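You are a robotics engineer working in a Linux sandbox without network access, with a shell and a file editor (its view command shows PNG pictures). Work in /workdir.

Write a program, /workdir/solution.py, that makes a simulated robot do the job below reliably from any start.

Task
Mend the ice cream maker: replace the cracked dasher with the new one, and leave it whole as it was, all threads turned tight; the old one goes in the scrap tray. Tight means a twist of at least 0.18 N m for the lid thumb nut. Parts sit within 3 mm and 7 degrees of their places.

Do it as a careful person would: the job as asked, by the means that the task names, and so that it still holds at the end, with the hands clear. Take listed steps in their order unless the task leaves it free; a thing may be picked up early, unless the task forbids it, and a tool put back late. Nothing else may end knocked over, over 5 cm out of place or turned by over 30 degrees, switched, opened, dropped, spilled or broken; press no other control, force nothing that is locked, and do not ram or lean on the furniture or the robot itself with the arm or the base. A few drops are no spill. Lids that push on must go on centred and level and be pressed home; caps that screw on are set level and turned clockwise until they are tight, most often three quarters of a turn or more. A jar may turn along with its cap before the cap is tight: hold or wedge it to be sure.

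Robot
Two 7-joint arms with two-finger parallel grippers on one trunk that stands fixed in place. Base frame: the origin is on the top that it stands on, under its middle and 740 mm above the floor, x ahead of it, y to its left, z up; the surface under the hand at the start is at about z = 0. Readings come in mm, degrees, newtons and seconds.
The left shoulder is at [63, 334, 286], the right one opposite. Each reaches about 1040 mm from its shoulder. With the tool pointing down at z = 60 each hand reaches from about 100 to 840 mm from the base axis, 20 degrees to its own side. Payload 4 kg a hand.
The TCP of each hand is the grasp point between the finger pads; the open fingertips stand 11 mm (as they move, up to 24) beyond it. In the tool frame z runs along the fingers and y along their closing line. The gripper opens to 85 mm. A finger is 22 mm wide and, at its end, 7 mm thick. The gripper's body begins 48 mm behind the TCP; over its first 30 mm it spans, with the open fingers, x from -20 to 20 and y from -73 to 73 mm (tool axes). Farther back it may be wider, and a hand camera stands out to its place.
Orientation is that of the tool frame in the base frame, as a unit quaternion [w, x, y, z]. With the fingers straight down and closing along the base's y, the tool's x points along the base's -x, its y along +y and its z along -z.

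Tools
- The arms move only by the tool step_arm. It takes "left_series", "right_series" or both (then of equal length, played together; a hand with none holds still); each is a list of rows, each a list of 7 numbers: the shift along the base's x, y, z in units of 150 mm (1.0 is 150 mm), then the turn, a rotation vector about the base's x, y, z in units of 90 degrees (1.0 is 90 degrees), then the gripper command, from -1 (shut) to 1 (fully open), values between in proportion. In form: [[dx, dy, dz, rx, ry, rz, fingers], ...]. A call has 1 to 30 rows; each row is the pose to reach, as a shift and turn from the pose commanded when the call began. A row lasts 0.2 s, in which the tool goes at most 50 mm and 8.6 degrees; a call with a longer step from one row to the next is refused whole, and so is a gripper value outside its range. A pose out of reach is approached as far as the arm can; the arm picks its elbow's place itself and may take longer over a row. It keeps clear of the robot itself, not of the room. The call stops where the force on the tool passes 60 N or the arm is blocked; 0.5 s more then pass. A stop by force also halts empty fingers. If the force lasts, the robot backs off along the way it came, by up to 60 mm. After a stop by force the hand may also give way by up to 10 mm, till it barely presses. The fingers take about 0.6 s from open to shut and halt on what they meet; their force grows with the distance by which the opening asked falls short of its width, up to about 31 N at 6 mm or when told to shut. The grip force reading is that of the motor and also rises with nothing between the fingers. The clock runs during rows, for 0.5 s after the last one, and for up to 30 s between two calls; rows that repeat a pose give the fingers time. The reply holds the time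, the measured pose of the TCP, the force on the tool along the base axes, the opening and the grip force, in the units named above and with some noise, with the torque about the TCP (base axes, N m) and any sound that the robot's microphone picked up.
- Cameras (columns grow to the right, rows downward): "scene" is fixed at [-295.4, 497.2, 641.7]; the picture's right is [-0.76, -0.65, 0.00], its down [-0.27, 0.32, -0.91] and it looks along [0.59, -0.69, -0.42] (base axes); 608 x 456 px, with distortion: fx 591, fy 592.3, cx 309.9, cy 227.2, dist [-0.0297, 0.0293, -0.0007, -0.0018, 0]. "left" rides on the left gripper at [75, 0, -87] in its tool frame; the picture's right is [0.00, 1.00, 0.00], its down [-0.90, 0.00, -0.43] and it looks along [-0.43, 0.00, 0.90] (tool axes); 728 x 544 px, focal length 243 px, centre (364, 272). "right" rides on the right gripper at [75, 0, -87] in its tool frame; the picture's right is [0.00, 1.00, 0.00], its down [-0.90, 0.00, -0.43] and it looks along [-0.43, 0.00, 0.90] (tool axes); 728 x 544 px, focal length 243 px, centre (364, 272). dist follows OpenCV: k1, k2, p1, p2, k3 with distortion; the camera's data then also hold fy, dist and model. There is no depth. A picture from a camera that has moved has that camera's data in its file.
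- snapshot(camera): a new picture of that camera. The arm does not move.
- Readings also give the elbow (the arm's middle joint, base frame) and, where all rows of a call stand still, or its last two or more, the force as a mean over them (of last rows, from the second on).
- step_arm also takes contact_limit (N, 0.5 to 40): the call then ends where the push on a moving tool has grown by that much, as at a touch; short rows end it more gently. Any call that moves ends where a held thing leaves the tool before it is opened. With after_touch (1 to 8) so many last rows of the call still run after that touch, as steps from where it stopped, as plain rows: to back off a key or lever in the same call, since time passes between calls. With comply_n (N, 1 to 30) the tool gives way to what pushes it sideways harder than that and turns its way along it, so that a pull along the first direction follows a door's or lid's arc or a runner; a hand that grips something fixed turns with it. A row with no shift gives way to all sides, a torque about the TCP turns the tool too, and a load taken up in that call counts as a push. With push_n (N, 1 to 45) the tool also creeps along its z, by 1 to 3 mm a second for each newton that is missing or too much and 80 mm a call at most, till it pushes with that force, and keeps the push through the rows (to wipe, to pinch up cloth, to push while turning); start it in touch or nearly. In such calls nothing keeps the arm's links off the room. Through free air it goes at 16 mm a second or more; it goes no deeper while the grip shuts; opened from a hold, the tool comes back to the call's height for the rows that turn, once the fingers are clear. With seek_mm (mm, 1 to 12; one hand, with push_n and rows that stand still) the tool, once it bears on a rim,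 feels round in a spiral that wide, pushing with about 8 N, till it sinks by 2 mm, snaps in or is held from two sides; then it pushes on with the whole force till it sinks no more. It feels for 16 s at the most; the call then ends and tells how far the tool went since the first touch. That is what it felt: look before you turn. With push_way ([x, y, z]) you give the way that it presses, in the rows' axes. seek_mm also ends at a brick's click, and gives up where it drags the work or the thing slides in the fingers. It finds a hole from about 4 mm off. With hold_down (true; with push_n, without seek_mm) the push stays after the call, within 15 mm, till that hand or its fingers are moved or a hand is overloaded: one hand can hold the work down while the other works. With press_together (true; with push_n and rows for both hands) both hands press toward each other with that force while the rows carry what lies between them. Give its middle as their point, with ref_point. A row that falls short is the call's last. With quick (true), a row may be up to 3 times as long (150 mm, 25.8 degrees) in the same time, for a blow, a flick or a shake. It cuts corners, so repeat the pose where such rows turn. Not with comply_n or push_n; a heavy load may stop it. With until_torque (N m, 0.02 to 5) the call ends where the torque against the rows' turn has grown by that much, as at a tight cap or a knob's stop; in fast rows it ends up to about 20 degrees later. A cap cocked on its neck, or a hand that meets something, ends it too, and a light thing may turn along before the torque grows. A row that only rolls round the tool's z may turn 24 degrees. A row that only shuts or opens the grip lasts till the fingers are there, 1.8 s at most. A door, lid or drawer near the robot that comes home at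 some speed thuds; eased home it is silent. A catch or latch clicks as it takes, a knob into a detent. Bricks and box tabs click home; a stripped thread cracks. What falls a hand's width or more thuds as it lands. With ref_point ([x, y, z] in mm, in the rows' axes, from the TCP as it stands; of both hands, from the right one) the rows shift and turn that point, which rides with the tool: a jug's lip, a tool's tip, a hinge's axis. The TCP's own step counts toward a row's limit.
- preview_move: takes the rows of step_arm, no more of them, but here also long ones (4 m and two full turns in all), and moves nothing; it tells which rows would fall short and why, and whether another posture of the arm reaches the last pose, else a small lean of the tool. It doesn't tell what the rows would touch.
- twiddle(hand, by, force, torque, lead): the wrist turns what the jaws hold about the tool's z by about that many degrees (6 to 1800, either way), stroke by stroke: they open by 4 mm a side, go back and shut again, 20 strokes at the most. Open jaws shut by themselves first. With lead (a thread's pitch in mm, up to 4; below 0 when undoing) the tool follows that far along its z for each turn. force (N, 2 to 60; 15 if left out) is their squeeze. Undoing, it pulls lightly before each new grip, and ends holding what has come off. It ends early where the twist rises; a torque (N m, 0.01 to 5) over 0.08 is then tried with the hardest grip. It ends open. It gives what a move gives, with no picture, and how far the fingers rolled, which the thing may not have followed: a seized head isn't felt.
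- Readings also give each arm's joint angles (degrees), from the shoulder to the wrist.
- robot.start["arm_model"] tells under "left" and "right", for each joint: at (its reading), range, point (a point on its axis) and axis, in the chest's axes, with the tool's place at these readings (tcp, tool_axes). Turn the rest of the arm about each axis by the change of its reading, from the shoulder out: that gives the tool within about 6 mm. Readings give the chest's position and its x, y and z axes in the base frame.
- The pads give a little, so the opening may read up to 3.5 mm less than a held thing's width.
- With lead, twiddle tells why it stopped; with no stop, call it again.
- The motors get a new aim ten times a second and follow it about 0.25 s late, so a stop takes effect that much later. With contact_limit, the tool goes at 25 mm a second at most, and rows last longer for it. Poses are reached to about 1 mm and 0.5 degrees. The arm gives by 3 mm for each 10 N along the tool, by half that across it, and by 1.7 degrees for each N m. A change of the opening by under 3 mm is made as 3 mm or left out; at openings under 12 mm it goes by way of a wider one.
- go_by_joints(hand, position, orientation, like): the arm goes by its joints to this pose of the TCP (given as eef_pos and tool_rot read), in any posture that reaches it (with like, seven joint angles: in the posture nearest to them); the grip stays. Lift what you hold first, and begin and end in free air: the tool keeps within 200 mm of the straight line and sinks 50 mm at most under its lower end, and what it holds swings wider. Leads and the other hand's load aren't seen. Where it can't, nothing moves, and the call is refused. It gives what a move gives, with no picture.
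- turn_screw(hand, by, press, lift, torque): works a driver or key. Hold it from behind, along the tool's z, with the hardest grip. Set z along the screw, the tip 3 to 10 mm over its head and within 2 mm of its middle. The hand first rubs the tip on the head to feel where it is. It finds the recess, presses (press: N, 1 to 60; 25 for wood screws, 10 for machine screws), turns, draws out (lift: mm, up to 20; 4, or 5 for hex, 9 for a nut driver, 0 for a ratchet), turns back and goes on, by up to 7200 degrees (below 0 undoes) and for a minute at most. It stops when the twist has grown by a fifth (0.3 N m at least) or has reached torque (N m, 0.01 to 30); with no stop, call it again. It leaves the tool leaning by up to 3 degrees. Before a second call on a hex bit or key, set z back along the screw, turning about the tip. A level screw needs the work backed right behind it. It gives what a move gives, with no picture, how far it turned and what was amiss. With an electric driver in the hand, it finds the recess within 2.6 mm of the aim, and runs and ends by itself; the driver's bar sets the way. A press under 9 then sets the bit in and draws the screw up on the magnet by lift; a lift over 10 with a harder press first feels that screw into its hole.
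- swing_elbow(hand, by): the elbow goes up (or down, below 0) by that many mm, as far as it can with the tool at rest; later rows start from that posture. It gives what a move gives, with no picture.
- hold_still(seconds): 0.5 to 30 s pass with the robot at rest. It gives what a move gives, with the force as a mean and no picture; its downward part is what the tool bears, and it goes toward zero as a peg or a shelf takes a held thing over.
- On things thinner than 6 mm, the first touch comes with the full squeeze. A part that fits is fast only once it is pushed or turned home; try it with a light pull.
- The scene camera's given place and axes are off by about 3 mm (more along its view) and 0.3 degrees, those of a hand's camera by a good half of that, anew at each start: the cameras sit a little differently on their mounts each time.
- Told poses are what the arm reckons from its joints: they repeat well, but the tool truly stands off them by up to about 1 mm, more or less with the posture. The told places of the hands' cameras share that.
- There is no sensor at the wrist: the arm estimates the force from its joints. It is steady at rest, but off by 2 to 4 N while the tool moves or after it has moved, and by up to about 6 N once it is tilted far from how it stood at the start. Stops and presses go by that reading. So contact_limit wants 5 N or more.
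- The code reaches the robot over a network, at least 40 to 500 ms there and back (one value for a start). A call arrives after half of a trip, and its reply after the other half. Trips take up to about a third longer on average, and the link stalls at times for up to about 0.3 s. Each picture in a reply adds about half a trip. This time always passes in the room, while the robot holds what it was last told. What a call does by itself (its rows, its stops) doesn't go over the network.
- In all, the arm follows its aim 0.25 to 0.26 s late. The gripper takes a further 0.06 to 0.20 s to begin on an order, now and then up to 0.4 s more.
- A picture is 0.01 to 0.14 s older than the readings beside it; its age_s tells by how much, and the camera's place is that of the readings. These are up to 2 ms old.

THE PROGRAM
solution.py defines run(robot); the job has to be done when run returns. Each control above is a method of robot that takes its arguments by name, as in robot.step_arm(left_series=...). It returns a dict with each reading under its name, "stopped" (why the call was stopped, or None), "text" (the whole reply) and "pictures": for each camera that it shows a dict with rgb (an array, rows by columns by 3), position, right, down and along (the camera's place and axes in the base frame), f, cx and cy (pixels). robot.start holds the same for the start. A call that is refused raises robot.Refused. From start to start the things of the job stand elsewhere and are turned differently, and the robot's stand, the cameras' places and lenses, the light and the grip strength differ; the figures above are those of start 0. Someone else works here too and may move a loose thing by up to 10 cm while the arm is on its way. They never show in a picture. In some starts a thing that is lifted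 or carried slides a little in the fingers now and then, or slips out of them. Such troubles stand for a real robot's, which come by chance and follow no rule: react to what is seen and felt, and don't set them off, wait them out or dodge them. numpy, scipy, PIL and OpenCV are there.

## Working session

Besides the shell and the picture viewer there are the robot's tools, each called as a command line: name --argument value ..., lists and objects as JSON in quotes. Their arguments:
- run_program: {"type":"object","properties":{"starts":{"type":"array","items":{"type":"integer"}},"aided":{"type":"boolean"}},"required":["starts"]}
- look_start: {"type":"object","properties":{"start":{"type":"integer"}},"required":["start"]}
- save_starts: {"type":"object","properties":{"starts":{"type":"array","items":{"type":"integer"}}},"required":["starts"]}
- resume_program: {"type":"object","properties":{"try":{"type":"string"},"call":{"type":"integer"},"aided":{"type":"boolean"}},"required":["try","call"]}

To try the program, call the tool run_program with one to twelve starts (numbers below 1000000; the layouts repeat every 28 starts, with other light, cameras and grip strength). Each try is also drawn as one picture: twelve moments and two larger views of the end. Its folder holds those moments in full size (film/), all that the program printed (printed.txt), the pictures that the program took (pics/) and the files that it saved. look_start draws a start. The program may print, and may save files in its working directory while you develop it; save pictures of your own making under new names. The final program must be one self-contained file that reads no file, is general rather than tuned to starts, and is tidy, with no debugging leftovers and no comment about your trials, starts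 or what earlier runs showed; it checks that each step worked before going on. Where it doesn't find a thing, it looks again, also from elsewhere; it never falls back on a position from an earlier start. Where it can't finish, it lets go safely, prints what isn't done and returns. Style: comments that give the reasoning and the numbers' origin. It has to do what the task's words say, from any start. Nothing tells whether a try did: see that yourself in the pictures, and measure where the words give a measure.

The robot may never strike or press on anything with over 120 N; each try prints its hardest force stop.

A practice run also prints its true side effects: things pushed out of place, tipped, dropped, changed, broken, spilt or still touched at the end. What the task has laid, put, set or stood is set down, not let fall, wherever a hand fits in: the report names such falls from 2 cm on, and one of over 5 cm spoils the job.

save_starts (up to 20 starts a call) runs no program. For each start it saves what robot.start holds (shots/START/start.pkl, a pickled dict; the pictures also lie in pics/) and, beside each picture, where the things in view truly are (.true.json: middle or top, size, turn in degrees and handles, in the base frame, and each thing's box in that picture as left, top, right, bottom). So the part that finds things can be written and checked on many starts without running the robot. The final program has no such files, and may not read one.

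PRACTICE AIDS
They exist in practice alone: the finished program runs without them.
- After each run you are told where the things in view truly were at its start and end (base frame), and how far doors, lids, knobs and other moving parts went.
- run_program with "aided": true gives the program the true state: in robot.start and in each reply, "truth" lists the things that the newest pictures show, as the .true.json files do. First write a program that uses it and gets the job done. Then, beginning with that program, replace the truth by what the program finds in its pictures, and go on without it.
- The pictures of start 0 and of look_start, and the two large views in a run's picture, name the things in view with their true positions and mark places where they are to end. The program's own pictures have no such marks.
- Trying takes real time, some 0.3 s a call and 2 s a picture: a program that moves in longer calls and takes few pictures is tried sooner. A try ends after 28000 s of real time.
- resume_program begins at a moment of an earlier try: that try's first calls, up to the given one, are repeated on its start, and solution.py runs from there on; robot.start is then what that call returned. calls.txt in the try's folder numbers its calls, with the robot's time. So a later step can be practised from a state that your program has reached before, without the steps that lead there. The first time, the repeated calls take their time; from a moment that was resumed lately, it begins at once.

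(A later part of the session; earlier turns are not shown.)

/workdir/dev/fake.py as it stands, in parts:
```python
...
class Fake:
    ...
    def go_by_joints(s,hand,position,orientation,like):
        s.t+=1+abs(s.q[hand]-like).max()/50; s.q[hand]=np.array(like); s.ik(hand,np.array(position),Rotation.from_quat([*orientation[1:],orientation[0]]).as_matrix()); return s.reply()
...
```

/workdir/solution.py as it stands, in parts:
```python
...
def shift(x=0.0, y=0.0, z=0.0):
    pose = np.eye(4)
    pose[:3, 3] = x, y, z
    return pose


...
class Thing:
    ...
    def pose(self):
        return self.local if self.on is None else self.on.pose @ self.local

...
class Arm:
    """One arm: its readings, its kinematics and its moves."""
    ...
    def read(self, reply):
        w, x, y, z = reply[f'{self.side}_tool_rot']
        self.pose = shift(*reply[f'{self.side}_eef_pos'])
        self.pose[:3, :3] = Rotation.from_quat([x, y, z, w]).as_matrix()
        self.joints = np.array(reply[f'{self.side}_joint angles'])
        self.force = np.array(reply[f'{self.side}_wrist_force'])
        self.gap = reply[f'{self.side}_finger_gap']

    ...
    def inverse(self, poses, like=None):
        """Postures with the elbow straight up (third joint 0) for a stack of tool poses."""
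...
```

```bash
cd /workdir; cut -c1-210 runs/017_start1/log.txt | sed -n '125,330p'
```

```text
113 259.9 r swing<travel<go [189.8 180.4  95.8] [  -0.2    0.1 -120.2] f [ 0.8  0.3 -0.8] tz 0.0 gap 36.0 q [ 75  42  -1  87   1  52 -16]
114 LOOK look009.png right look<bring<set_down
   truth - believed lid [-0.9  0.2  0.4] [-0.2 -0.1 -1. ] tilt 0
115 261.1 r move<set_down<park [190.  179.6  76.2] [  -0.2    0.1 -120.2] f [ 1.1 -0.6 -1.1] tz 0.06 gap 36.0 q [ 75  43  -1  88   1  49 -16]
116 263.2 r feel<set_down<park [189.5 179.6  42. ] [  -0.2   -0.  -120.2] f [ 1.1 -0.2 -0.8] tz -0.1 gap 36.0 q [ 76  46   0  89  -1  44 -15]
117 265.2 r feel<set_down<park [189.5 180.1  36.3] [  -0.1    0.1 -120.2] f [ 0.3 -0.9  1.8] tz -0.13 gap 36.0 q [ 76  47   0  89   0  44 -15] TOUCH
118 266.7 r jaws<release<set_down [189.6 180.1  36.2] [  -0.1    0.1 -120.2] f [ 0.5 -0.7  1.7] tz -0.11 gap 60.4 q [ 76  47   0  89   0  44 -15]
119 268.1 r release<set_down<park [189.8 179.8  96.8] [  -0.1    0.1 -120.2] f [0.8 0.7 1.1] tz 0.01 gap 60.4 q [ 76  42   0  87   0  52 -16]
==== lay the cracked dasher in the scrap tray call 119
120 270.8 r swing<travel<go [367.  -90.3 294.4] [  -0.3    0.2 -149.7] f [-1.  -0.6 -0.4] tz 0.01 gap 60.4 q [38 12  0 95  0 72 -7]
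121 273.4 r swing<travel<go [ 249.8 -330.2  400.3] [   0.1   -0.  -179.8] f [0.1 0.3 0.1] tz 0.06 gap 60.4 q [  0 -17   0 103   0  94   0]
122 278.7 l swing<travel<go [ 292.7 -100.6  211.5] [   0.3  -30.2 -110.2] f [-0.2 -0.5  0.9] tz -0.01 gap 52.4 q [ 44  22  -1 107 -40  45 -88]
123 280.2 l jaws<approach<take [ 292.7 -100.4  211.6] [   0.3  -30.2 -110.2] f [-0.4 -0.4  0.9] tz -0.02 gap 85.2 q [ 44  22  -1 107 -40  45 -88]
124 LOOK look010.png left look<approach<take
   truth - believed tub [0. 0. 0.] [0. 0. 0.] tilt 0
125 281.8 l move<approach<take [ 292.2 -100.1  196.3] [   0.2  -30.  -110.3] f [ 0.4 -0.3  0.7] tz 0.05 gap 34.4 q [ 44  23  -1 108 -41  43 -85]
126 284.5 l feel<approach<take [292.4 -99.9 151. ] [   0.2  -30.  -110.3] f [-0.8 -0.5  0.6] tz 0.0 gap 34.4 q [ 42  28  -4 111 -46  36 -78]
127 286.0 l jaws<grip<take [ 292.7 -100.   151.1] [   0.3  -30.  -110.2] f [-0.8 -0.6  0.8] tz -0.01 gap 10.0 q [ 42  28  -4 111 -46  36 -78]
128 290.7 l feel<lift<take [ 292.7 -100.8  248.3] [   0.3  -30.  -110.2] f [ 0.5 -0.2 -1.5] tz 0.0 gap 10.0 q [ 45  19   0 103 -36  50 -93]
129 291.5 l lift<take<set_down [ 293.2 -100.5  286.2] [   0.3  -30.  -110.2] f [-1.4 -0.2 -0.6] tz -0.03 gap 10.0 q [ 46  16   1  99 -34  56 -97]
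130 295.4 l swing<travel<go [447.7 230.7 340. ] [   0.1   -0.  -140.6] f [-0.8 -2.2 -1.6] tz -0.06 gap 10.0 q [ 16  12   2  87   0  81 -53]
131 299.4 l swing<travel<go [635.  398.6 213.5] [-13.1  34.6 177.5] f [-0.1  0.6  1.1] tz 0.0 gap 10.0 q [  1  23   3 109  38  16 -34]
132 303.5 l swing<travel<go [516.  229.6 134.7] [  0.   51.  127.7] f [-0.6  2.6  0.7] tz -0.17 gap 10.0 q [-18  35  -2 130  82 -46 -20]
133 304.9 l swing<travel<go [515.7 230.7  94.5] [  0.1  51.  127.8] f [-1.   0.8  1.9] tz 0.03 gap 10.0 q [-18  42  -2 131  75 -48 -10]
134 LOOK look011.png left look<bring<set_down
   truth - believed cracked dasher [-46.   59.4 -63.5] [63.9 49.8 -0.1] tilt 81
   not in truth scrap tray
135 306.1 l move<set_down<scrap [516.5 230.9  74.3] [  0.   51.1 127.8] f [-0.3  0.9  2.4] tz -0.04 gap 10.0 q [-18  45  -1 130  72 -49  -5]
136 308.2 l feel<set_down<scrap [515.6 230.7  41.2] [  0.1  51.  127.8] f [-0.9  1.4  2.7] tz 0.03 gap 10.0 q [-17  51  -1 130  68 -51   1]
137 309.9 l feel<set_down<scrap [515.7 230.7  33.7] [  0.1  51.3 127.8] f [-2.4  1.5  3.1] tz 0.0 gap 10.0 q [-17  53  -1 130  67 -52   3]
138 311.2 l jaws<release<set_down [515.7 230.9  33.1] [ -0.2  50.8 127.6] f [-1.5  1.2  1.5] tz -0.06 gap 34.4 q [-17  52  -1 130  67 -51   3]
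139 312.7 l release<set_down<scrap [515.6 231.3  92.9] [ -0.4  50.8 127.6] f [-1.6  0.9 -1.3] tz -0.11 gap 34.4 q [-19  42  -3 131  74 -46  -8]
==== put in the new dasher call 139
140 317.3 l swing<travel<go [535.5 470.4 241.4] [-27.9  20.5 156.4] f [0.7 0.8 0.6] tz 0.04 gap 34.4 q [-10  12  -2 117  37  23  -4]
141 321.7 l swing<travel<go [250.  330.3 400.3] [   0.1    0.1 -179.9] f [ 1.1 -0.9 -0.5] tz 0.0 gap 34.4 q [ -1 -17   0 103   0  94   1]
142 324.8 r swing<travel<go [ 305.4 -304.   197.7] [  -0.    -0.2 -166.2] f [ 2.8  0.4 -1.7] tz 0.0 gap 60.4 q [  4   1  -2 129   0  51   8]
143 326.2 r jaws<approach<take [ 305.8 -303.7  198. ] [  -0.    -0.2 -166.2] f [ 1.4  0.3 -1.8] tz 0.04 gap 85.2 q [  4   1  -2 128   0  51   8]
144 LOOK look012.png right look<approach<take
   truth - believed dasher holder [0. 0. 0.] [0. 0. 0.] tilt 0
145 327.9 r move<approach<take [ 306.2 -304.   182.6] [  -0.    -0.2 -166.2] f [0.6 0.3 0.7] tz 0.01 gap 33.6 q [  4   2  -2 130   0  47   8]
146 330.6 r feel<approach<take [ 306.3 -304.3  138.2] [  -0.    -0.3 -166.2] f [ 1.2 -1.2  0.8] tz 0.02 gap 33.6 q [  4   9  -2 135   1  36   7]
147 332.1 r jaws<grip<take [ 306.4 -304.3  138.1] [  -0.    -0.2 -166.2] f [ 0.3 -1.4  0.6] tz 0.07 gap 10.0 q [  4   9  -2 135   1  36   7]
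148 333.5 r feel<lift<take [ 306.6 -304.2  153.1] [  -0.    -0.2 -166.2] f [ 0.5  1.1 -0.8] tz -0.04 gap 10.0 q [  4   6  -2 134   0  40   8]
149 334.6 r lift<take<insert [ 305.3 -304.   198.4] [  -0.    -0.2 -166.2] f [ 0.   0.1 -1.2] tz -0.03 gap 10.0 q [  3   1  -2 128   0  51   8]
150 336.0 r travel<go<bring [ 306.  -304.   278.1] [  -0.    -0.2 -166.2] f [ 0.8 -0.6 -0.7] tz -0.03 gap 10.0 q [  3  -6  -2 118   0  68   8]
151 338.5 r swing<travel<go [ 291.2 -104.3  285.2] [   0.1   -0.1 -110.1] f [ 0.6 -0.5  0.4] tz 0.05 gap 10.0 q [ 38   4  -7 106   1  69  25]
152 LOOK look013.png right look<bring<insert
   truth - believed new dasher [-0.1  0.2 -0.1] [-0.1  0.2 -0.1] tilt 0
   truth - believed tub [0. 0. 0.] [0. 0. 0.] tilt 0
153 339.7 r move<insert<fit [ 291.4 -104.6  285. ] [   0.1   -0.2 -110.2] f [ 0.7 -0.4  0.4] tz 0.04 gap 10.0 q [ 38   4  -7 106   1  69  25]
154 340.8 r move<insert<fit [ 291.  -104.7  252.1] [   0.1   -0.2 -110.2] f [ 0.1  0.1 -0.8] tz 0.07 gap 10.0 q [ 38   6  -7 111   1  63  25]
155 347.2 r feel<insert<fit [ 291.4 -105.   167.8] [   0.1   -0.2 -110.2] f [ 0.1  0.2 -0.2] tz -0.02 gap 10.0 q [ 43  13  -2 120   1  46  25]
156 349.6 r feel<insert<fit [ 291.7 -105.   149.8] [   0.1   -0.2 -110.2] f [ 0.9 -1.2  2.6] tz -0.09 gap 10.0 q [ 42  15  -2 122   1  43  25] TOUCH
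157 350.8 r jaws<release<fit [ 291.7 -105.   149.7] [   0.1   -0.2 -110.2] f [ 0.8 -1.1  2.3] tz -0.11 gap 34.4 q [ 42  15  -2 122   1  43  25]
158 352.3 r release<fit<step2 [ 291.1 -104.8  209.9] [   0.1   -0.1 -110.2] f [ 0.9 -0.1 -0.2] tz -0.15 gap 34.4 q [ 42   9  -2 116   1  55  25]
==== put on the lid call 158
159 354.2 l swing<travel<go [359.9 330.6 399.6] [   0.1   -0.1 -179.9] f [-1.9 -1.2  0.8] tz -0.06 gap 34.4 q [-1 -2  0 91  0 91  0]
160 357.1 r swing<travel<go [189.6 180.8  96.1] [   0.2    0.  -119.9] f [ 0.8 -0.5  1.4] tz -0.18 gap 34.4 q [ 76  42   0  86   0  52 -16]
161 358.8 r jaws<approach<take [189.8 180.4  95.8] [   0.1   -0.1 -119.9] f [ 0.7 -0.9  0.8] tz -0.03 gap 85.2 q [ 76  42   0  86   0  52 -16]
162 LOOK look014.png right look<approach<take
   truth - believed lid [-2.  0.  0.] [ 0.  0. -1.] tilt 0
163 360.5 r move<approach<take [188.1 180.   80.6] [   0.1   -0.1 -120.9] f [ 0.7 -1.1  0.1] tz -0.02 gap 60.4 q [ 76  43   0  88   0  50 -17]
164 363.2 r feel<approach<take [188.  179.6  36. ] [   0.1   -0.1 -120.9] f [ 0.7 -0.7  0.8] tz 0.0 gap 60.4 q [ 76  47   0  89   0  44 -17]
165 364.6 r jaws<grip<take [188.1 179.6  36.2] [   0.1   -0.1 -120.9] f [1.1 0.7 1.2] tz 0.04 gap 36.0 q [ 76  47   0  89   0  44 -17]
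166 365.7 r lift<take<insert [187.8 179.4  95.6] [   0.1   -0.1 -120.9] f [ 1.6  0.1 -0.5] tz -0.14 gap 36.0 q [ 76  42   0  87   0  52 -17]
167 366.9 r travel<go<bring [188.  179.7 136. ] [   0.3   -0.  -120.9] f [ 0.5 -0.9 -1.8] tz -0.13 gap 36.0 q [ 76  38   0  84   0  57 -17]
168 369.8 r swing<travel<go [ 214.2 -170.   251.2] [   0.     0.  -140.1] f [ 0.5  0.8 -1.7] tz -0.03 gap 36.0 q [ 46  -8   0 125   0  63  -6]
169 LOOK look015.png right look<bring<insert
   truth - believed lid [ 0.8  1.5 -0. ] [-0.1 -0.   0.2] tilt 0
   truth - believed tub [0. 0. 0.] [0. 0. 0.] tilt 0
170 371.5 r move<insert<fit [ 290.6 -106.6  250.5] [   0.    0. -140.] f [0.6 0.  0. ] tz -0.08 gap 36.0 q [ 45   6   1 112   0  63  -4]
171 372.8 r move<insert<fit [ 290.3 -107.3  210.9] [  -0.    -0.1 -140. ] f [ 0.1  0.2 -1.2] tz 0.17 gap 36.0 q [ 44   9   1 116   0  55  -4]
172 378.1 r feel<insert<fit [ 290.6 -106.3  151. ] [   0.1   -0.  -140. ] f [ 1.  -0.7  0.8] tz -0.18 gap 36.0 q [ 44  15   0 122   0  42  -4] TOUCH
173 379.6 r jaws<release<fit [ 290.6 -106.3  150.9] [   0.    0. -140.] f [ 0.8 -0.7  1.2] tz -0.16 gap 60.4 q [ 44  15   0 122   0  42  -4]
174 381.0 r release<fit<step2 [ 290.3 -107.1  211.2] [   0.     0.1 -140. ] f [ 1.4 -0.2 -1.1] tz -0.21 gap 60.4 q [ 44   9   0 117   0  55  -4]
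==== screw the first thumb nut tight call 174
175 385.5 r swing<travel<go [ 240.3 -456.   399.9] [ -0.1  -0.1 145.2] f [ 0.5 -0.9  0.3] tz -0.08 gap 60.4 q [-34 -13   1 100   0  93   0]
176 388.1 l swing<travel<go [399.8  47.8 305.2] [  0.1  -0.4 142.5] f [1.9 0.  0.9] tz 0.15 gap 34.4 q [38 19 -2 84  0 78 -2]
177 390.8 l swing<travel<go [ 158.6 -210.2  163.1] [ -0.3  -0.2 105.3] f [0.9 0.  1.2] tz 0.04 gap 34.4 q [79 40 -2 76  1 64 -6]
178 392.2 l swing<travel<go [ 159.8 -209.6   83.1] [ -0.1  -0.1 104.8] f [-1.  -1.1  2.6] tz 0.07 gap 34.4 q [78 45 -2 82  2 53 -6]
179 393.7 l jaws<approach<take [ 159.8 -209.6   83.4] [ -0.1  -0.1 104.8] f [-1.2 -1.2  2.6] tz 0.05 gap 85.2 q [78 45 -2 82  2 53 -6]
180 LOOK look016.png left look<approach<take
   truth - believed first thumb nut [ 0. -1.  0.] [0. 0. 0.] tilt 0
181 395.4 l move<approach<take [ 159.9 -210.6   73.6] [ -0.1  -0.1 104.8] f [-0.4 -0.7  2.7] tz 0.08 gap 52.4 q [78 46 -2 82  2 52 -6]
182 398.1 l feel<approach<take [ 160.3 -210.8   28.3] [ -0.1  -0.1 104.8] f [ 0.2 -2.   2.2] tz -0.02 gap 52.4 q [78 50 -2 83  2 46 -6]
183 399.6 l jaws<grip<take [ 160.1 -210.9   29. ] [ -0.1  -0.1 104.8] f [ 0.5 -1.7  1.7] tz -0.06 gap 27.6 q [78 50 -2 83  2 46 -6]
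184 400.6 l lift<take<insert [ 160.1 -210.4   88.6] [ -0.1  -0.1 104.8] f [-0.9 -0.8 -0.7] tz 0.11 gap 27.6 q [79 45 -1 82  1 54 -5]
185 402.0 l travel<go<bring [ 160.2 -210.8  169. ] [ -0.1  -0.1 104.8] f [-0.1  0.3 -0.6] tz 0.02 gap 27.6 q [79 39 -2 76  1 65 -5]
186 403.9 l swing<travel<go [ 373.8 -134.7  204.9] [  0.2  -0.2 129.9] f [-0.4 -0.9  0. ] tz 0.11 gap 27.6 q [56 39  0 70  0 72 -6]
187 LOOK look017.png left look<bring<insert
   truth - believed first thumb nut [ 0.4 -0.1  0.6] [0. 0. 0.] tilt 0
   truth - believed tub [0. 0. 0.] [0. 0. 0.] tilt 0
188 405.1 l move<insert<screw_on [ 373.8 -134.7  204.8] [  0.2  -0.2 129.8] f [-0.5 -0.9  0. ] tz 0.09 gap 27.6 q [56 39  0 70  0 72 -5]
189 406.1 l move<insert<screw_on [ 373.5 -135.2  168.9] [  0.2  -0.2 129.9] f [ 0.6 -0.6  0.3] tz -0.01 gap 27.6 q [56 41  0 73  0 66 -6]
190 409.1 l feel<insert<screw_on [ 373.9 -135.1  152.7] [  0.2  -0.2 129.8] f [ 0.5 -0.6  2.3] tz 0.07 gap 27.6 q [56 42  0 75  0 64 -6] TOUCH
191 412.6 l roll<wind<screw_on [ 374.  -135.2  152.2] [  0.   -0.1 -36.2] f [-0.5 -1.2  1.4] tz 0.06 gap 27.6 q [ 35  48 -42  74  32  70 138]
192 413.9 l jaws<wind<screw_on [ 374.  -135.2  152.2] [  0.   -0.1 -36.2] f [-0.4 -0.7  1.6] tz -0.01 gap 40.4 q [ 35  48 -42  74  32  70 138]
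193 419.6 l roll<wind<screw_on [ 373.5 -135.2  152.1] [  0.1  -0.1 -76. ] f [0.  0.5 0.8] tz 0.04 gap 40.4 q [  76   45   37   76  -27   68 -140]
194 421.0 l jaws<grip<wind [ 374.  -135.1  152.2] [  0.1  -0.1 -76.2] f [0.  0.5 0.3] tz 0.07 gap 27.6 q [  75   45   37   76  -27   68 -140]
195 426.7 l roll<wind<screw_on [ 374.  -135.   151.2] [  0.   -0.1 -36.3] f [ 0.  -1.6  1.5] tz 0.03 gap 27.6 q [ 35  48 -42  74  32  69 138]
196 428.0 l jaws<wind<screw_on [ 374.  -135.   151.1] [  0.1  -0.1 -36.3] f [ 0.3 -1.   1.3] tz 0.05 gap 40.4 q [ 35  48 -42  74  32  69 138]
197 433.7 l roll<wind<screw_on [ 373.4 -134.9  151.7] [  0.2  -0.3 -75.8] f [ 0.  -0.6  0.1] tz 0.01 gap 40.4 q [  76   45   38   76  -28   68 -140]
198 435.2 l jaws<grip<wind [ 374.  -135.   151.9] [  0.1  -0.2 -75.9] f [-0.9 -0.2 -0.1] tz 0.05 gap 27.2 q [  76   45   38   76  -28   68 -140]
199 440.9 l roll<wind<screw_on [ 373.9 -135.2  150.9] [  0.3  -0.  -36.1] f [ 0.  -1.   1.6] tz 0.13 gap 27.2 q [ 35  48 -42  74  32  70 138]
200 442.3 l jaws<wind<screw_on [ 373.9 -135.2  150.8] [  0.1  -0.1 -36. ] f [ 0.3 -0.5  1.2] tz 0.16 gap 40.0 q [ 35  48 -42  74  32  70 138]
201 446.0 l roll<wind<screw_on [ 373.8 -134.9  149.8] [  0.1  -0.2 148.2] f [-0.2  0.   0.2] tz 0.11 gap 40.0 q [ 58  42   4  75  -3  64 -22]
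202 447.3 l jaws<grip<wind [ 374.2 -135.1  150.7] [  0.1  -0.2 148. ] f [-0.4 -0.3  1.1] tz 0.11 gap 27.6 q [ 58  42   4  75  -3  64 -22]
203 450.9 l roll<wind<screw_on [ 373.8 -135.   150.2] [  0.1   0.  -36.1] f [ 0.3 -0.9  0.1] tz -0.06 gap 27.2 q [ 36  48 -41  74  32  69 138]
204 476.8 l screw_on<step2<attempt [ 373.9 -135.   149.6] [-0.1  0.1 81.5] f [ 0.4 -0.2 -0.4] tz 0.04 gap 40.8 q [ 48  43 -15  75  11  64  35] fingers rolled: 101.0 strokes: 3 stopped: the twist at the wrist ro
205 478.1 l jaws<release<screw_on [ 373.9 -134.9  149.5] [-0.1  0.1 81.5] f [ 0.4 -0.3 -0.4] tz 0.01 gap 52.0 q [ 48  43 -15  75  11  64  35]
206 479.5 l release<screw_on<step2 [ 373.8 -135.   209.9] [-0.1  0.2 81.5] f [ 0.7 -0.5 -1.7] tz 0.01 gap 52.0 q [ 48  40 -16  69  10  72  36]
==== screw the second thumb nut tight call 206
207 483.2 l swing<travel<go [249.9 330.1 400.3] [  0.2   0.  180. ] f [ 1.2 -0.2 -0.1] tz 0.05 gap 52.0 q [  0 -17   0 103   0  94   0]
208 486.3 r swing<travel<go [ 368.4 -230.9  291. ] [   0.1   -0.4 -152.5] f [ 0.4 -0.2  0.2] tz -0.05 gap 60.4 q [ 17   4  -1 105   0  71  10]
209 489.5 r swing<travel<go [188.7  31.1 162.7] [  0.1   0.1 -90.2] f [-0.4  0.  -1.5] tz -0.04 gap 60.4 q [ 68  20  -3 111   1  48  18]
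210 491.1 r swing<travel<go [189.4  29.9  83.5] [ -0.2   0.  -89.8] f [ 1.3 -0.8  1.8] tz 0.06 gap 60.4 q [ 69  29  -2 116   1  34  19]
211 492.5 r jaws<approach<take [189.8  29.9  83.6] [ -0.2   0.  -89.8] f [ 1.1  1.1 -0.5] tz -0.06 gap 85.2 q [ 69  29  -2 116   1  34  19]
212 LOOK look018.png right look<approach<take
   truth - believed second thumb nut [0. 0. 0.] [0. 0. 0.] tilt 0
213 494.2 r move<approach<take [189.7  29.7  73.5] [ -0.2   0.  -89.8] f [ 1.9 -0.9  0.4] tz 0.01 gap 52.4 q [ 69  31  -2 117   1  33  19]
214 496.9 r feel<approach<take [189.9  30.   28.4] [ -0.2   0.  -89.8] f [1.  0.8 0.5] tz 0.08 gap 52.4 q [ 69  37  -1 118   2  25  18]
215 498.4 r jaws<grip<take [189.9  30.   28.6] [ -0.2   0.  -89.8] f [1.  1.2 0.7] tz 0.08 gap 28.0 q [ 69  37  -2 118   2  25  18]
216 499.6 r lift<take<insert [190.4  30.1  89.2] [ -0.2   0.  -89.8] f [-0.4 -0.1  0.7] tz -0.11 gap 28.0 q [ 68  29  -2 116   2  35  18]
217 500.7 r travel<go<bring [189.6  29.7 129.7] [  0.    0.  -89.8] f [ 0.4 -0.7  2. ] tz -0.04 gap 28.0 q [ 68  24  -3 114   2  42  18]
218 503.0 r swing<travel<go [208.4 -75.  205. ] [  -0.4   -0.1 -129.8] f [ 0.9 -0.9 -0.6] tz -0.04 gap 28.0 q [ 61   6   2 121  -1  53  -8]
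219 LOOK look019.png right look<bring<insert
   truth - believed second thumb nut [-1.4  1.   0.1] [0. 0. 0.] tilt 0
   truth - believed tub [0. 0. 0.] [0. 0. 0.] tilt 0
220 504.2 r move<insert<screw_on [209.6 -75.9 204.7] [  -0.4   -0.1 -129.8] f [1.8 1.  0.3] tz 0.0 gap 28.0 q [ 61   6   2 121  -1  53  -8]
221 505.1 r move<insert<screw_on [209.8 -75.5 168.2] [  -0.4   -0.1 -129.8] f [ 0.5  0.7 -0.6] tz -0.07 gap 28.0 q [ 60  10   2 125  -1  45  -8]
222 507.8 r feel<insert<screw_on [209.3 -75.7 152.3] [  -0.4   -0.2 -129.7] f [ 2.  -1.4  2.4] tz -0.03 gap 28.0 q [ 58  12  -2 126   0  42  -9] TOUCH
223 510.9 r roll<wind<screw_on [209.2 -75.3 151.8] [-0.2 -0.  79.7] f [ 0.8 -0.4  0.6] tz -0.05 gap 28.0 q [ 105   16   56  128  -19   44 -136]
224 512.2 r jaws<wind<screw_on [209.2 -75.4 151.8] [-0.2 -0.1 79.7] f [ 1.7 -0.5  0.5] tz -0.04 gap 40.4 q [ 105   16   56  128  -19   44 -136]
225 518.0 r roll<wind<screw_on [209.9 -75.6 152.2] [-0.  -0.1 39.9] f [ 0.7  0.6 -0.5] tz -0.08 gap 40.4 q [ 15  21 -56 125  24  45 134]
226 519.5 r jaws<grip<wind [209.4 -75.5 152.3] [ 0.1 -0.1 39.8] f [-0.7  1.7  1. ] tz -0.03 gap 27.6 q [ 15  21 -56 125  24  45 134]
227 525.3 r roll<wind<screw_on [209.1 -75.5 151.7] [-0.2 -0.1 79.4] f [-0.4  1.6  1.5] tz -0.04 gap 27.2 q [ 106   17   58  128  -20   44 -136]
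228 526.6 r jaws<wind<screw_on [209.5 -76.3 150.7] [-0.2 -0.1 79.4] f [1.2 1.  0.2] tz -0.01 gap 40.0 q [ 106   17   57  128  -20   44 -136]
229 532.4 r roll<wind<screw_on [210.5 -76.3 151.3] [ 0.1 -0.  39.8] f [0.  0.6 0.5] tz -0.03 gap 40.0 q [ 14  21 -56 126  25  45 133]
230 533.8 r jaws<grip<wind [209.6 -75.2 151. ] [ 0.3  0.  39.7] f [-0.6  0.3 -0.2] tz 0.1 gap 27.6 q [ 14  21 -56 126  25  45 133]
231 539.6 r roll<wind<screw_on [209.2 -75.5 150.4] [ 0.  -0.2 79.6] f [-0.3  2.4  0.1] tz 0.02 gap 27.6 q [ 106   17   58  128  -21   44 -134]
232 540.9 r jaws<wind<screw_on [209.4 -76.1 150.3] [-0.1  0.2 79.4] f [ 0.7 -0.2 -0.1] tz 0.13 gap 40.0 q [ 106   17   58  128  -21   44 -135]
233 544.8 r roll<wind<screw_on [209.5 -75.7 150.3] [  0.    0.2 -80.8] f [1.5 0.8 1.4] tz -0.08 gap 40.0 q [ 70  12  13 127  -4  41  45]
234 546.3 r jaws<grip<wind [209.3 -75.8 150.4] [  0.    0.2 -80.9] f [ 0.3 -0.3  1.1] tz -0.05 gap 28.0 q [ 70  12  13 127  -4  41  45]
235 550.3 r roll<wind<screw_on [209.1 -75.3 149.8] [-0.3 -0.2 79.5] f [0.3 1.6 0.1] tz -0.04 gap 28.0 q [ 106   17   58  128  -21   44 -135]
236 576.9 r screw_on<step2<attempt [209.2 -75.5 149.6] [   0.     0.  -174.2] f [1.7 0.3 0. ] tz 0.06 gap 42.0 q [ 78  12  22 128  -7  41 -45] fingers rolled: 109.0 strokes: 3 stopped: the twist at the wrist ro
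237 578.2 r jaws<release<screw_on [209.2 -75.5 149.6] [   0.     0.  -174.2] f [1.7 0.3 0. ] tz 0.04 gap 52.0 q [ 78  12  22 128  -7  41 -45]
238 579.7 r release<screw_on<step2 [209.3 -75.1 210.6] [  -0.1    0.1 -174.2] f [ 0.4 -0.5 -1.5] tz -0.01 gap 52.0 q [ 80   5  22 121  -2  54 -50]
==== put on the crank call 238
239 584.2 r swing<travel<go [ 249.6 -329.8  399.7] [  -0.2   -0.1 -179.8] f [ 1.2  0.2 -1.4] tz -0.13 gap 52.0 q [  0 -17   1 103   0  94   1]
240 588.1 l swing<travel<go [339.6  59.8  86.9] [ -0.    0.1 135.1] f [ 1.2 -0.2  0.4] tz 0.08 gap 52.0 q [ 43  29  -1 115   1  35   0]
241 589.5 l jaws<approach<take [340.1  59.9  86.8] [ -0.    0.1 135.1] f [ 0.9 -0.2  0.3] tz 0.08 gap 84.8 q [ 43  29  -1 115   1  35   1]
242 LOOK look020.png left look<approach<take
   truth - believed crank [ 0.1 -0.1  0. ] [0. 0. 0.] tilt 0
243 591.2 l move<approach<take [340.1  60.6  72. ] [ -0.    0.1 135.1] f [-0.3 -0.9  1.8] tz 0.07 gap 56.0 q [ 43  31  -1 116   1  33   1]
244 593.9 l feel<approach<take [340.5  60.1  26.1] [  0.   0. 135.] f [-0.2 -1.2  2. ] tz 0.05 gap 56.0 q [ 43  37  -1 117   1  25   0]
245 595.4 l jaws<grip<take [340.5  60.1  26.4] [ -0.    0.1 135. ] f [-0.1 -1.3  2.1] tz 0.05 gap 32.0 q [ 43  37  -1 117   1  25   0]
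246 596.6 l lift<take<insert [340.   59.9  87.3] [  0.    0.  135.1] f [-0.1 -0.6 -1.8] tz -0.06 gap 32.0 q [ 43  29  -1 115   1  36   0]
247 598.3 l travel<go<bring [340.   60.  217.5] [ -0.    0.1 135.1] f [ 0.6 -0.4 -1.1] tz 0.03 gap 32.0 q [ 42  17  -2 104   1  59   0]
248 601.4 l swing<travel<go [ 291.6 -104.7  239.7] [ -0.    0.2 160. ] f [ 0.2  0.  -0.3] tz 0.06 gap 32.0 q [ 62  28   0  82   0  70 -42]
249 LOOK look021.png left look<bring<insert
   truth - believed crank [-0.5  0.8 -0.3] [0.  0.1 0. ] tilt 0
   truth - believed tub [0. 0. 0.] [0. 0. 0.] tilt 0
250 602.5 l move<insert<fit [ 291.5 -104.7  239.6] [ -0.    0.2 160. ] f [ 0.2  0.  -0.3] tz 0.06 gap 32.0 q [ 62  28   0  82   0  70 -42]
251 603.4 l move<insert<fit [ 291.6 -104.7  201.8] [  0.1   0.2 160. ] f [0.3 0.3 0.8] tz 0.01 gap 32.0 q [ 62  30   0  86   0  63 -42]
252 607.0 l feel<insert<fit [ 291.5 -105.2  179.7] [ -0.    0.2 160. ] f [-0.5 -0.4  1. ] tz 0.09 gap 32.0 q [ 62  31   0  88   0  60 -42] TOUCH
253 608.5 l jaws<release<fit [ 291.5 -105.1  179.7] [ -0.    0.2 160. ] f [-0.4 -0.3  0.3] tz 0.08 gap 56.4 q [ 62  31   0  88   0  60 -42]
254 610.0 l release<fit<step2 [ 291.  -104.3  239.7] [  0.1   0.2 160. ] f [ 0.3 -0.8 -2.4] tz -0.07 gap 56.4 q [ 62  28   0  82   0  70 -42]
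==== withdraw the hands call 254
255 611.3 l feel<back_off<step2 [ 291.2 -104.7  249.9] [  0.1   0.2 160. ] f [-1.  -0.8 -2.6] tz 0.01 gap 56.4 q [ 62  27   0  81   0  71 -42]
cpu 8.977873114
```

View /workdir/runs/017_start1/film.png

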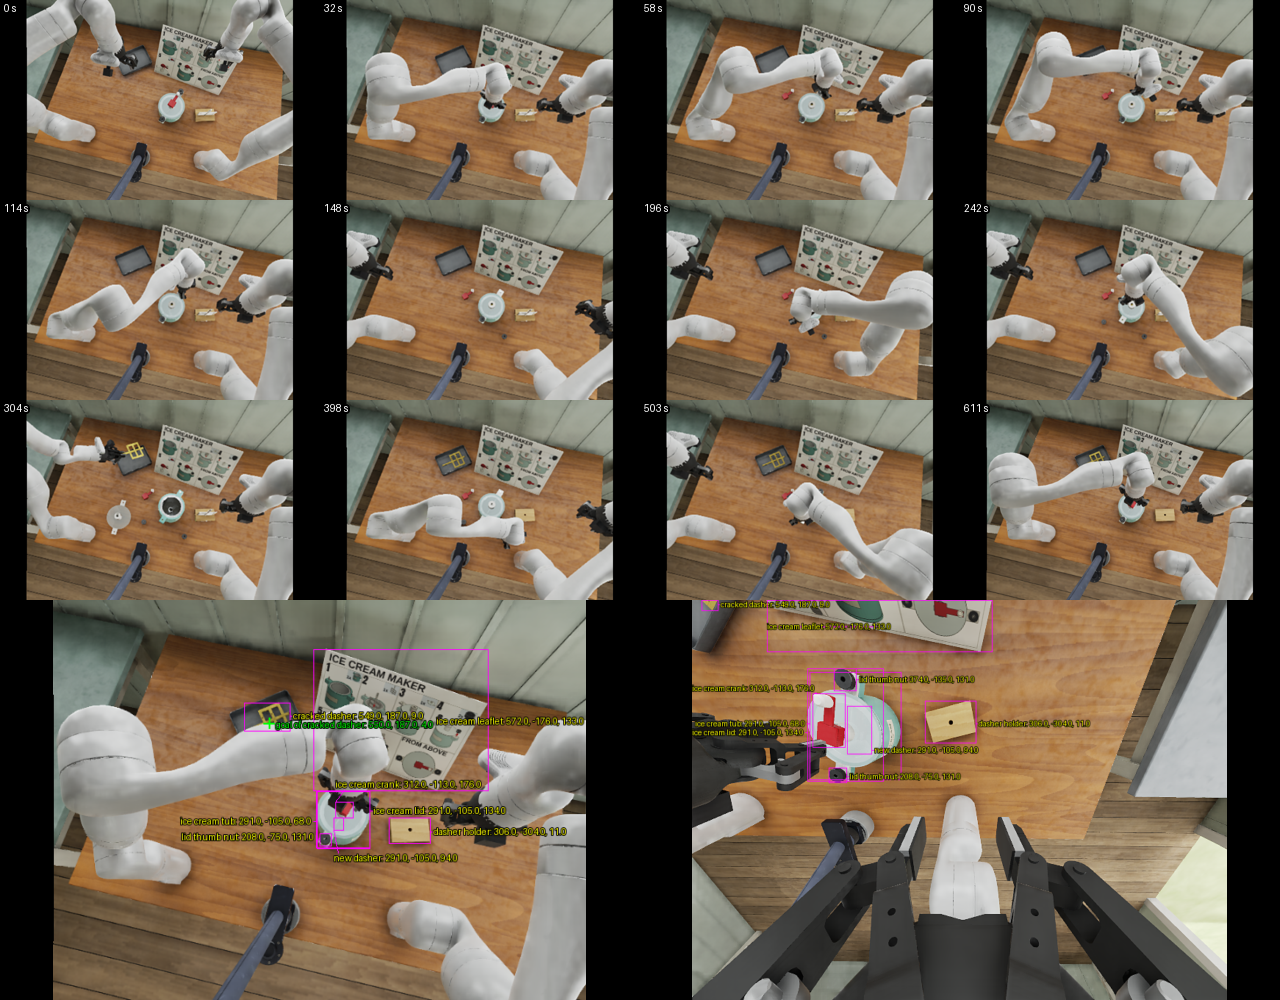

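```bash
cd /workdir && for s in 4 11 22; do echo "--- $s"; sed -n '/==== lay the/,$p' runs/017_start$s/log.txt | cut -c1-250 | head -32; done; tail -5 runs/017_start4/calls.txt | cut -c1-300; tail -5 runs/017_start11/calls.txt | cut -c1-300
```

```text
--- 4
==== lay the cracked dasher in the scrap tray call 114
115 271.7 l swing<travel<go [249.8 330.6 400.3] [  0.2   0.  179.7] f [0.2 0.4 2.2] tz 0.12 gap 60.3 q [  2 -17   2 103   0  94   0]
116 275.6 r swing<travel<go [ 238.7 -244.4  209.4] [  0.2 -50.1 179.5] f [-1.  -4.8 -1.3] tz -0.49 gap 85.2 q [ 11  31   0 108  -9  90  -8]
117 LOOK look010.png right look<approach<take
   truth - believed tub [0. 0. 0.] [0. 0. 0.] tilt 0
118 277.3 r move<approach<take [ 238.4 -245.1  194. ] [  0.4 -50.1 179.9] f [-2.  -4.7 -1.9] tz -0.54 gap 33.6 q [ 11  33   0 109  -8  88  -7]
119 280.0 r feel<approach<take [ 238.4 -245.3  149.4] [  0.4 -50.1 179.9] f [-1.5 -3.3 -0.7] tz -0.16 gap 33.6 q [ 11  38   0 110  -8  81  -6]
120 281.5 r jaws<grip<take [ 238.4 -245.3  149.6] [   0.2  -50.  -180. ] f [-1.4 -3.2 -0.6] tz -0.16 gap 9.9 q [ 11  38   0 110  -8  81  -6]
121 286.2 r feel<lift<take [ 238.5 -244.9  247. ] [   0.2  -49.9 -180. ] f [-0.9 -4.  -3.4] tz -0.36 gap 9.9 q [ 11  27  -1 105  -8  96  -9]
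122 287.1 r lift<take<set_down [ 238.4 -245.   284.6] [   0.2  -49.9 -180. ] f [-1.4 -4.1 -4.1] tz -0.43 gap 9.9 q [ 11  24  -1 102  -9 103 -10]
123 288.5 r travel<go<bring [ 239.  -244.9  324.9] [   0.2  -49.9 -180. ] f [-1.  -3.7 -3.4] tz -0.26 gap 9.9 q [ 11  21  -1  98  -9 110 -11]
124 293.7 r swing<travel<go [249.   53.  356.4] [  0.2  31.3 -93.7] f [ 1.1 -1.3 -0.4] tz -0.06 gap 9.9 q [ 42  -2  -9 108 -23  50  46]
!!!! TROUBLE the right arm refused a move: it found no way there; nothing moved
!!!! TROUBLE the right arm refused a move: it found no way there; nothing moved
!!!! TROUBLE the right arm refused a move: it found no way there; nothing moved
!!!! TROUBLE the right arm refused a move: it found no way there; nothing moved
!!!! TROUBLE the right arm refused a move: it found no way there; nothing moved
!!!! TROUBLE the right arm refused a move: it found no way there; nothing moved
==== withdraw the hands call 124
cpu 5.649237071
--- 11
==== lay the cracked dasher in the scrap tray call 114
115 292.7 r swing<travel<go [ 373.9 -398.   251.7] [   0.1  -29.8 -163. ] f [-0.7  1.  -0.2] tz 0.03 gap 60.0 q [-3 26  0 92 10 91 18]
116 294.2 r swing<travel<go [ 374.  -399.7  211.3] [  -0.   -29.9 -163. ] f [-1.4  0.8  0.1] tz 0.14 gap 60.0 q [-3 29  0 95 10 84 17]
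117 295.7 r jaws<approach<take [ 374.  -399.6  211.6] [   0.   -29.8 -163.1] f [-1.6  0.8 -0.1] tz 0.15 gap 85.1 q [-3 28  0 95 10 84 17]
118 LOOK look010.png right look<approach<take
   truth - believed tub [0. 0. 0.] [0. 0. 0.] tilt 0
119 298.0 r move<approach<take [ 373.5 -399.3  196.6] [  -0.   -29.9 -163. ] f [-1.4  1.3  0.3] tz 0.13 gap 34.6 q [-3 30  0 97 10 82 16]
120 301.0 r feel<approach<take [ 374.  -399.4  151.7] [  -0.  -30. -163.] f [-0.1 -0.2  1.1] tz 0.01 gap 34.6 q [ -3  34   0 100  10  75  15]
121 302.8 r jaws<grip<take [ 374.1 -399.4  152.1] [  -0.   -29.9 -163. ] f [ 0.  -0.3  1.3] tz 0.0 gap 9.9 q [ -3  34   0 100  10  75  15]
122 307.8 r feel<lift<take [ 373.9 -399.6  249.6] [  -0.   -29.9 -163. ] f [-0.9  0.6 -1.5] tz 0.13 gap 9.9 q [-3 26  0 92 10 91 18]
123 308.9 r lift<take<set_down [ 373.6 -399.7  286.4] [  -0.   -29.9 -163. ] f [-0.3  0.3 -1.1] tz -0.03 gap 9.9 q [-3 24  0 88 10 97 19]
124 312.1 r swing<travel<go [ 335.5 -147.7  460.2] [  -0.1    0.2 -126.5] f [ 1.  -0.1 -0.3] tz -0.03 gap 9.9 q [ 30   3  -4  75   0 102  20]
125 318.8 r swing<travel<go [510.9 269.4 525.3] [-70.8  37.5 157.5] f [-3.   0.7  0.3] tz -0.58 gap 9.9 q [ 50  20  -2  83 -71   4  22]
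!!!! TROUBLE the right arm refused a move: it found no way there; nothing moved
126 320.8 r travel<go<bring [510.2 269.5 565.1] [-70.8  37.5 157.7] f [-0.7  1.4  0.2] tz -0.31 gap 9.9 q [ 65  20  21  78 -57  14   1]
!!!! TROUBLE the right arm refused a move: it found no way there; nothing moved
!!!! TROUBLE the right arm refused a move: it found no way there; nothing moved
!!!! TROUBLE the right arm refused a move: it found no way there; nothing moved
!!!! TROUBLE the right arm refused a move: it found no way there; nothing moved
!!!! TROUBLE the right arm refused a move: it found no way there; nothing moved
==== withdraw the hands call 126
cpu 5.7764104650000005
--- 22
==== lay the cracked dasher in the scrap tray call 133
134 283.4 l swing<travel<go [249.6 329.8 399.4] [  -0.1    0.  -179.9] f [ 2.2 -1.   0.1] tz 0.07 gap 60.5 q [  0 -17   0 103   0  94   0]
135 286.1 r swing<travel<go [ 327.7 -417.4  259.6] [-12.7 -29.4 129.6] f [ 1.6 -1.3 -1.1] tz 0.41 gap 56.5 q [-37  18   2 104 -19  86  -8]
136 288.9 r swing<travel<go [ 199.8 -126.1  208.2] [ -0.3 -59.9 144.2] f [ 0.5  0.9 -0.6] tz 0.3 gap 56.5 q [  6  31  -1 122 -37  80 -18]
137 290.3 r jaws<approach<take [ 200.  -126.2  208.1] [ -0.3 -59.9 144.2] f [ 0.3  0.6 -0.7] tz 0.25 gap 85.3 q [  6  32  -1 122 -37  80 -18]
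138 LOOK look010.png right look<approach<take
   truth - believed tub [0. 0. 0.] [0. 0. 0.] tilt 0
139 291.8 r move<approach<take [ 200.1 -126.1  192.8] [ -0.4 -60.  144.3] f [-0.3 -0.9 -0.7] tz 0.03 gap 34.4 q [  6  34  -1 123 -37  78 -16]
140 294.4 r feel<approach<take [ 199.6 -126.1  147.8] [ -0.3 -60.1 144.2] f [ 1.  -0.8 -0.1] tz 0.15 gap 34.4 q [  6  41  -1 124 -38  71 -12]
141 295.8 r jaws<grip<take [ 199.7 -126.1  147.9] [ -0.3 -60.  144.1] f [ 1.1 -0.8  0.1] tz 0.16 gap 9.7 q [  6  41  -1 124 -38  71 -12]
142 299.5 r feel<lift<take [ 200.5 -126.3  225.1] [ -0.3 -59.9 144.2] f [ 0.  -0.9 -0.9] tz 0.02 gap 0.0 q [  6  29  -1 121 -36  82 -20] stopped in row 17 (right hand): the held thing left the tool; the commanded pose is now the measured one
143 302.1 r feel<lift<take [ 200.3 -126.3  245.1] [ -0.3 -60.  144.1] f [ 1.   0.  -1.4] tz 0.34 gap 0.0 q [  6  26  -1 120 -36  86 -22]
144 302.9 r lift<take<set_down [ 200.7 -126.4  283.2] [ -0.4 -59.7 144.3] f [ 0.8  0.4 -0.7] tz 0.36 gap 0.0 q [  6  22  -1 118 -36  91 -27]
!!!! TROUBLE the cracked dasher slipped out of the fingers
145 304.3 r jaws<back_off<attempt [ 200.6 -126.3  282.9] [ -0.5 -59.9 144.4] f [ 1.   0.3 -0.5] tz 0.41 gap 23.9 q [  6  22  -1 118 -36  91 -27]
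146 305.6 r survey<recover<attempt [ 177.  -160.5  370.1] [ -0.6 -59.6 144.2] f [-0.2 -0.1 -0.7] tz -0.04 gap 23.9 q [  2  10   0 114 -34 107 -32]
==== withdraw the hands call 146
cpu 6.51212531
120 281.5 s step_arm
121 286.2 s step_arm
122 287.1 s step_arm
123 288.5 s step_arm
124 293.7 s go_by_joints
122 307.8 s step_arm
123 308.9 s step_arm
124 312.1 s go_by_joints
125 318.8 s go_by_joints
126 320.8 s step_arm
```

View /workdir/runs/017_start22/film.png

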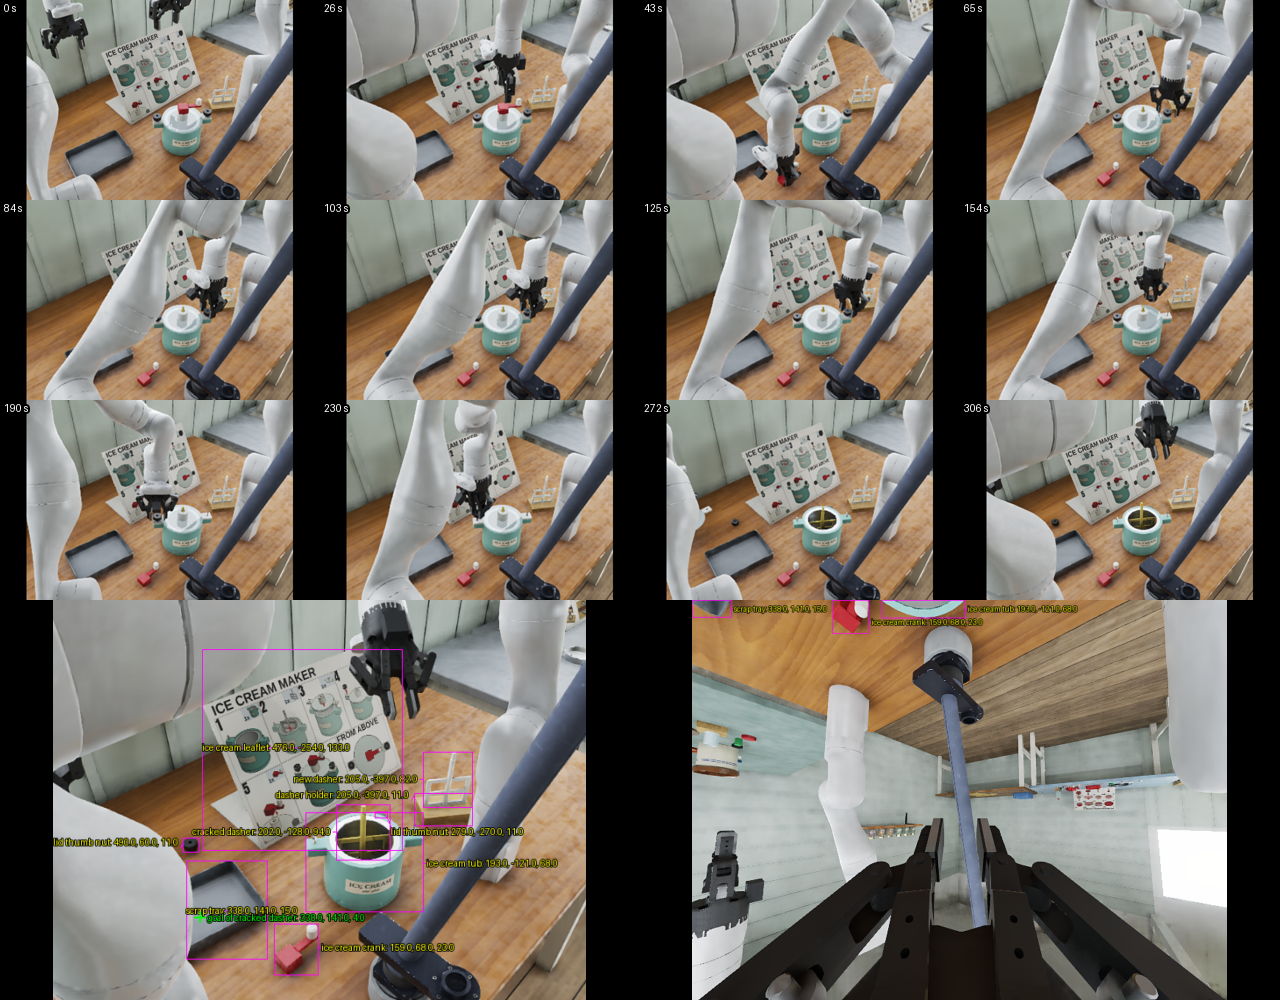

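```bash
cd /workdir && cat > /tmp/probe.py <<'E'

import pickle
np.set_printoptions(suppress=True, precision=1, linewidth=250)
def run(robot):
    st = pickle.load(open('/workdir/runs/017_start4/start.pkl','rb'))
    class R:
        start = {**st, **{k:v for k,v in robot.start.items() if k!='arm_model'}}
        def __getattr__(s,n): return getattr(robot,n)
    arm = Arm(R(),'right'); arm.opening=0
    top = arm.pose.copy(); q0=arm.joints.copy()
    def go(pose, like):
        x, y, z, w = map(float, Rotation.from_matrix(pose[:3, :3]).as_quat())
        try:
            k = {} if like is None else dict(like=[float(v) for v in like])
            r = robot.go_by_joints(hand='right', position=pose[:3,3].tolist(), orientation=[w,x,y,z], **k); arm.read(r); arm.aim=arm.pose.copy()
            print('OK', pose[:3,3], like, '->', arm.joints, r['clock']); return True
        except robot.Refused as e:
            print('REFUSED', pose[:3,3], like, e); return False
    print(robot.preview_move(right_series=[[0,0,-260/150,0,0,0,-1]])['text'])
    T = shift(z=-260)@top
    go(T, arm.inverse(T[None])[0])
    for dz in (60,120,160,200,230,260):
        T = shift(z=-dz)@top
        go(T, arm.inverse(T[None])[0])
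    go(top, q0)
    T = shift(z=-260)@top
    go(T, None)
E
cat dev/src/00* dev/src/10* dev/src/20* /tmp/probe.py > solution.py
```

```text
(no output)
```

resume_program --try "017_start4" --call 124

```text
start 4: the program ran to its end; ended at 310 s after 10 calls; force stops 0; side effects: ic worn is still touched; picture: runs/018_start4/film.png
truly, at the start (base frame, mm): ice cream tub middle [232.0, -245.0, 68.0], turned -90.0 degrees; new dasher middle [362.0, -325.0, 82.0], turned -87.0 degrees; ice cream lid middle [232.0, -245.0, 134.0], turned -90.0 degrees; ice cream crank middle [231.0, -268.0, 176.0], turned -90.0 degrees; lid thumb nut middle [232.0, -157.0, 132.0], turned -90.0 degrees; lid thumb nut middle [231.0, -333.0, 132.0], turned -90.0 degrees; cracked dasher middle [232.0, -245.0, 94.0], turned -90.0 degrees; scrap top [253.0, 105.0, 4.0], turned -94.0 degrees; ice cream leaflet middle [599.0, -292.0, 133.0], turned -92.0 degrees; dasher holder middle [362.0, -325.0, 11.0], turned -87.0 degrees
truly, at the end (base frame, mm): ice cream tub middle [231.0, -245.0, 68.0], turned -90.0 degrees; new dasher middle [362.0, -325.0, 82.0], turned -87.0 degrees; ice cream lid middle [520.0, 121.0, 19.0], turned -90.0 degrees; ice cream crank middle [386.0, -137.0, 23.0], turned -45.0 degrees; lid thumb nut middle [159.0, -61.0, 11.0], turned -178.0 degrees; lid thumb nut middle [430.0, -29.0, 11.0], turned -100.0 degrees; cracked dasher middle [253.0, 106.0, 81.0], turned -4.0 degrees; scrap top [253.0, 105.0, 4.0], turned -94.0 degrees; scrap tray middle [253.0, 105.0, 15.0], turned -94.0 degrees; dasher holder middle [362.0, -325.0, 11.0], turned -87.0 degrees
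every row is in reach
REFUSED [249.1  53.   96.6] [ 51.4  27.    0.  135.7  62.2 -19.4 -30.1] it found no way there; nothing moved
OK [249.1  53.  296.6] [ 51.4   0.9   0.  116.8 -27.7  39.1  52.9] -> [ 41.8   1.1  -9.6 116.7 -27.4  39.   52.7] 295.5
OK [249.1  53.  236.6] [ 51.4   6.2   0.  124.2 -38.1  28.4  65.3] -> [ 50.9   6.1  -0.4 124.1 -37.6  28.4  64.8] 297.0
OK [249.1  53.  196.6] [ 51.4  10.9   0.  128.4 -51.6  22.   80.2] -> [ 46.9  11.   -4.7 128.2 -50.2  21.7  79. ] 298.7
OK [249.1  53.  156.6] [ 51.4  16.7   0.  131.9 -74.8  17.7 104.7] -> [ 52.1  16.5   0.8 132.1 -75.3  17.8 105.1] 300.8
REFUSED [249.1  53.  126.6] [ 51.4  21.6   0.  134.   82.7 -17.2 -51.6] it found no way there; nothing moved
REFUSED [249.1  53.   96.6] [ 51.4  27.    0.  135.7  62.2 -19.4 -30.1] it found no way there; nothing moved
OK [249.1  53.  356.6] [ 41.9  -2.3  -9.  108.  -23.2  50.1  46.4] -> [ 47.1  -2.3  -3.7 108.1 -23.2  49.9  46.7] 305.3
OK [249.1  53.   96.6] None -> [ 29.   30.7 -29.3 134.8  17.5  -8.9  16.7] 310.2
```

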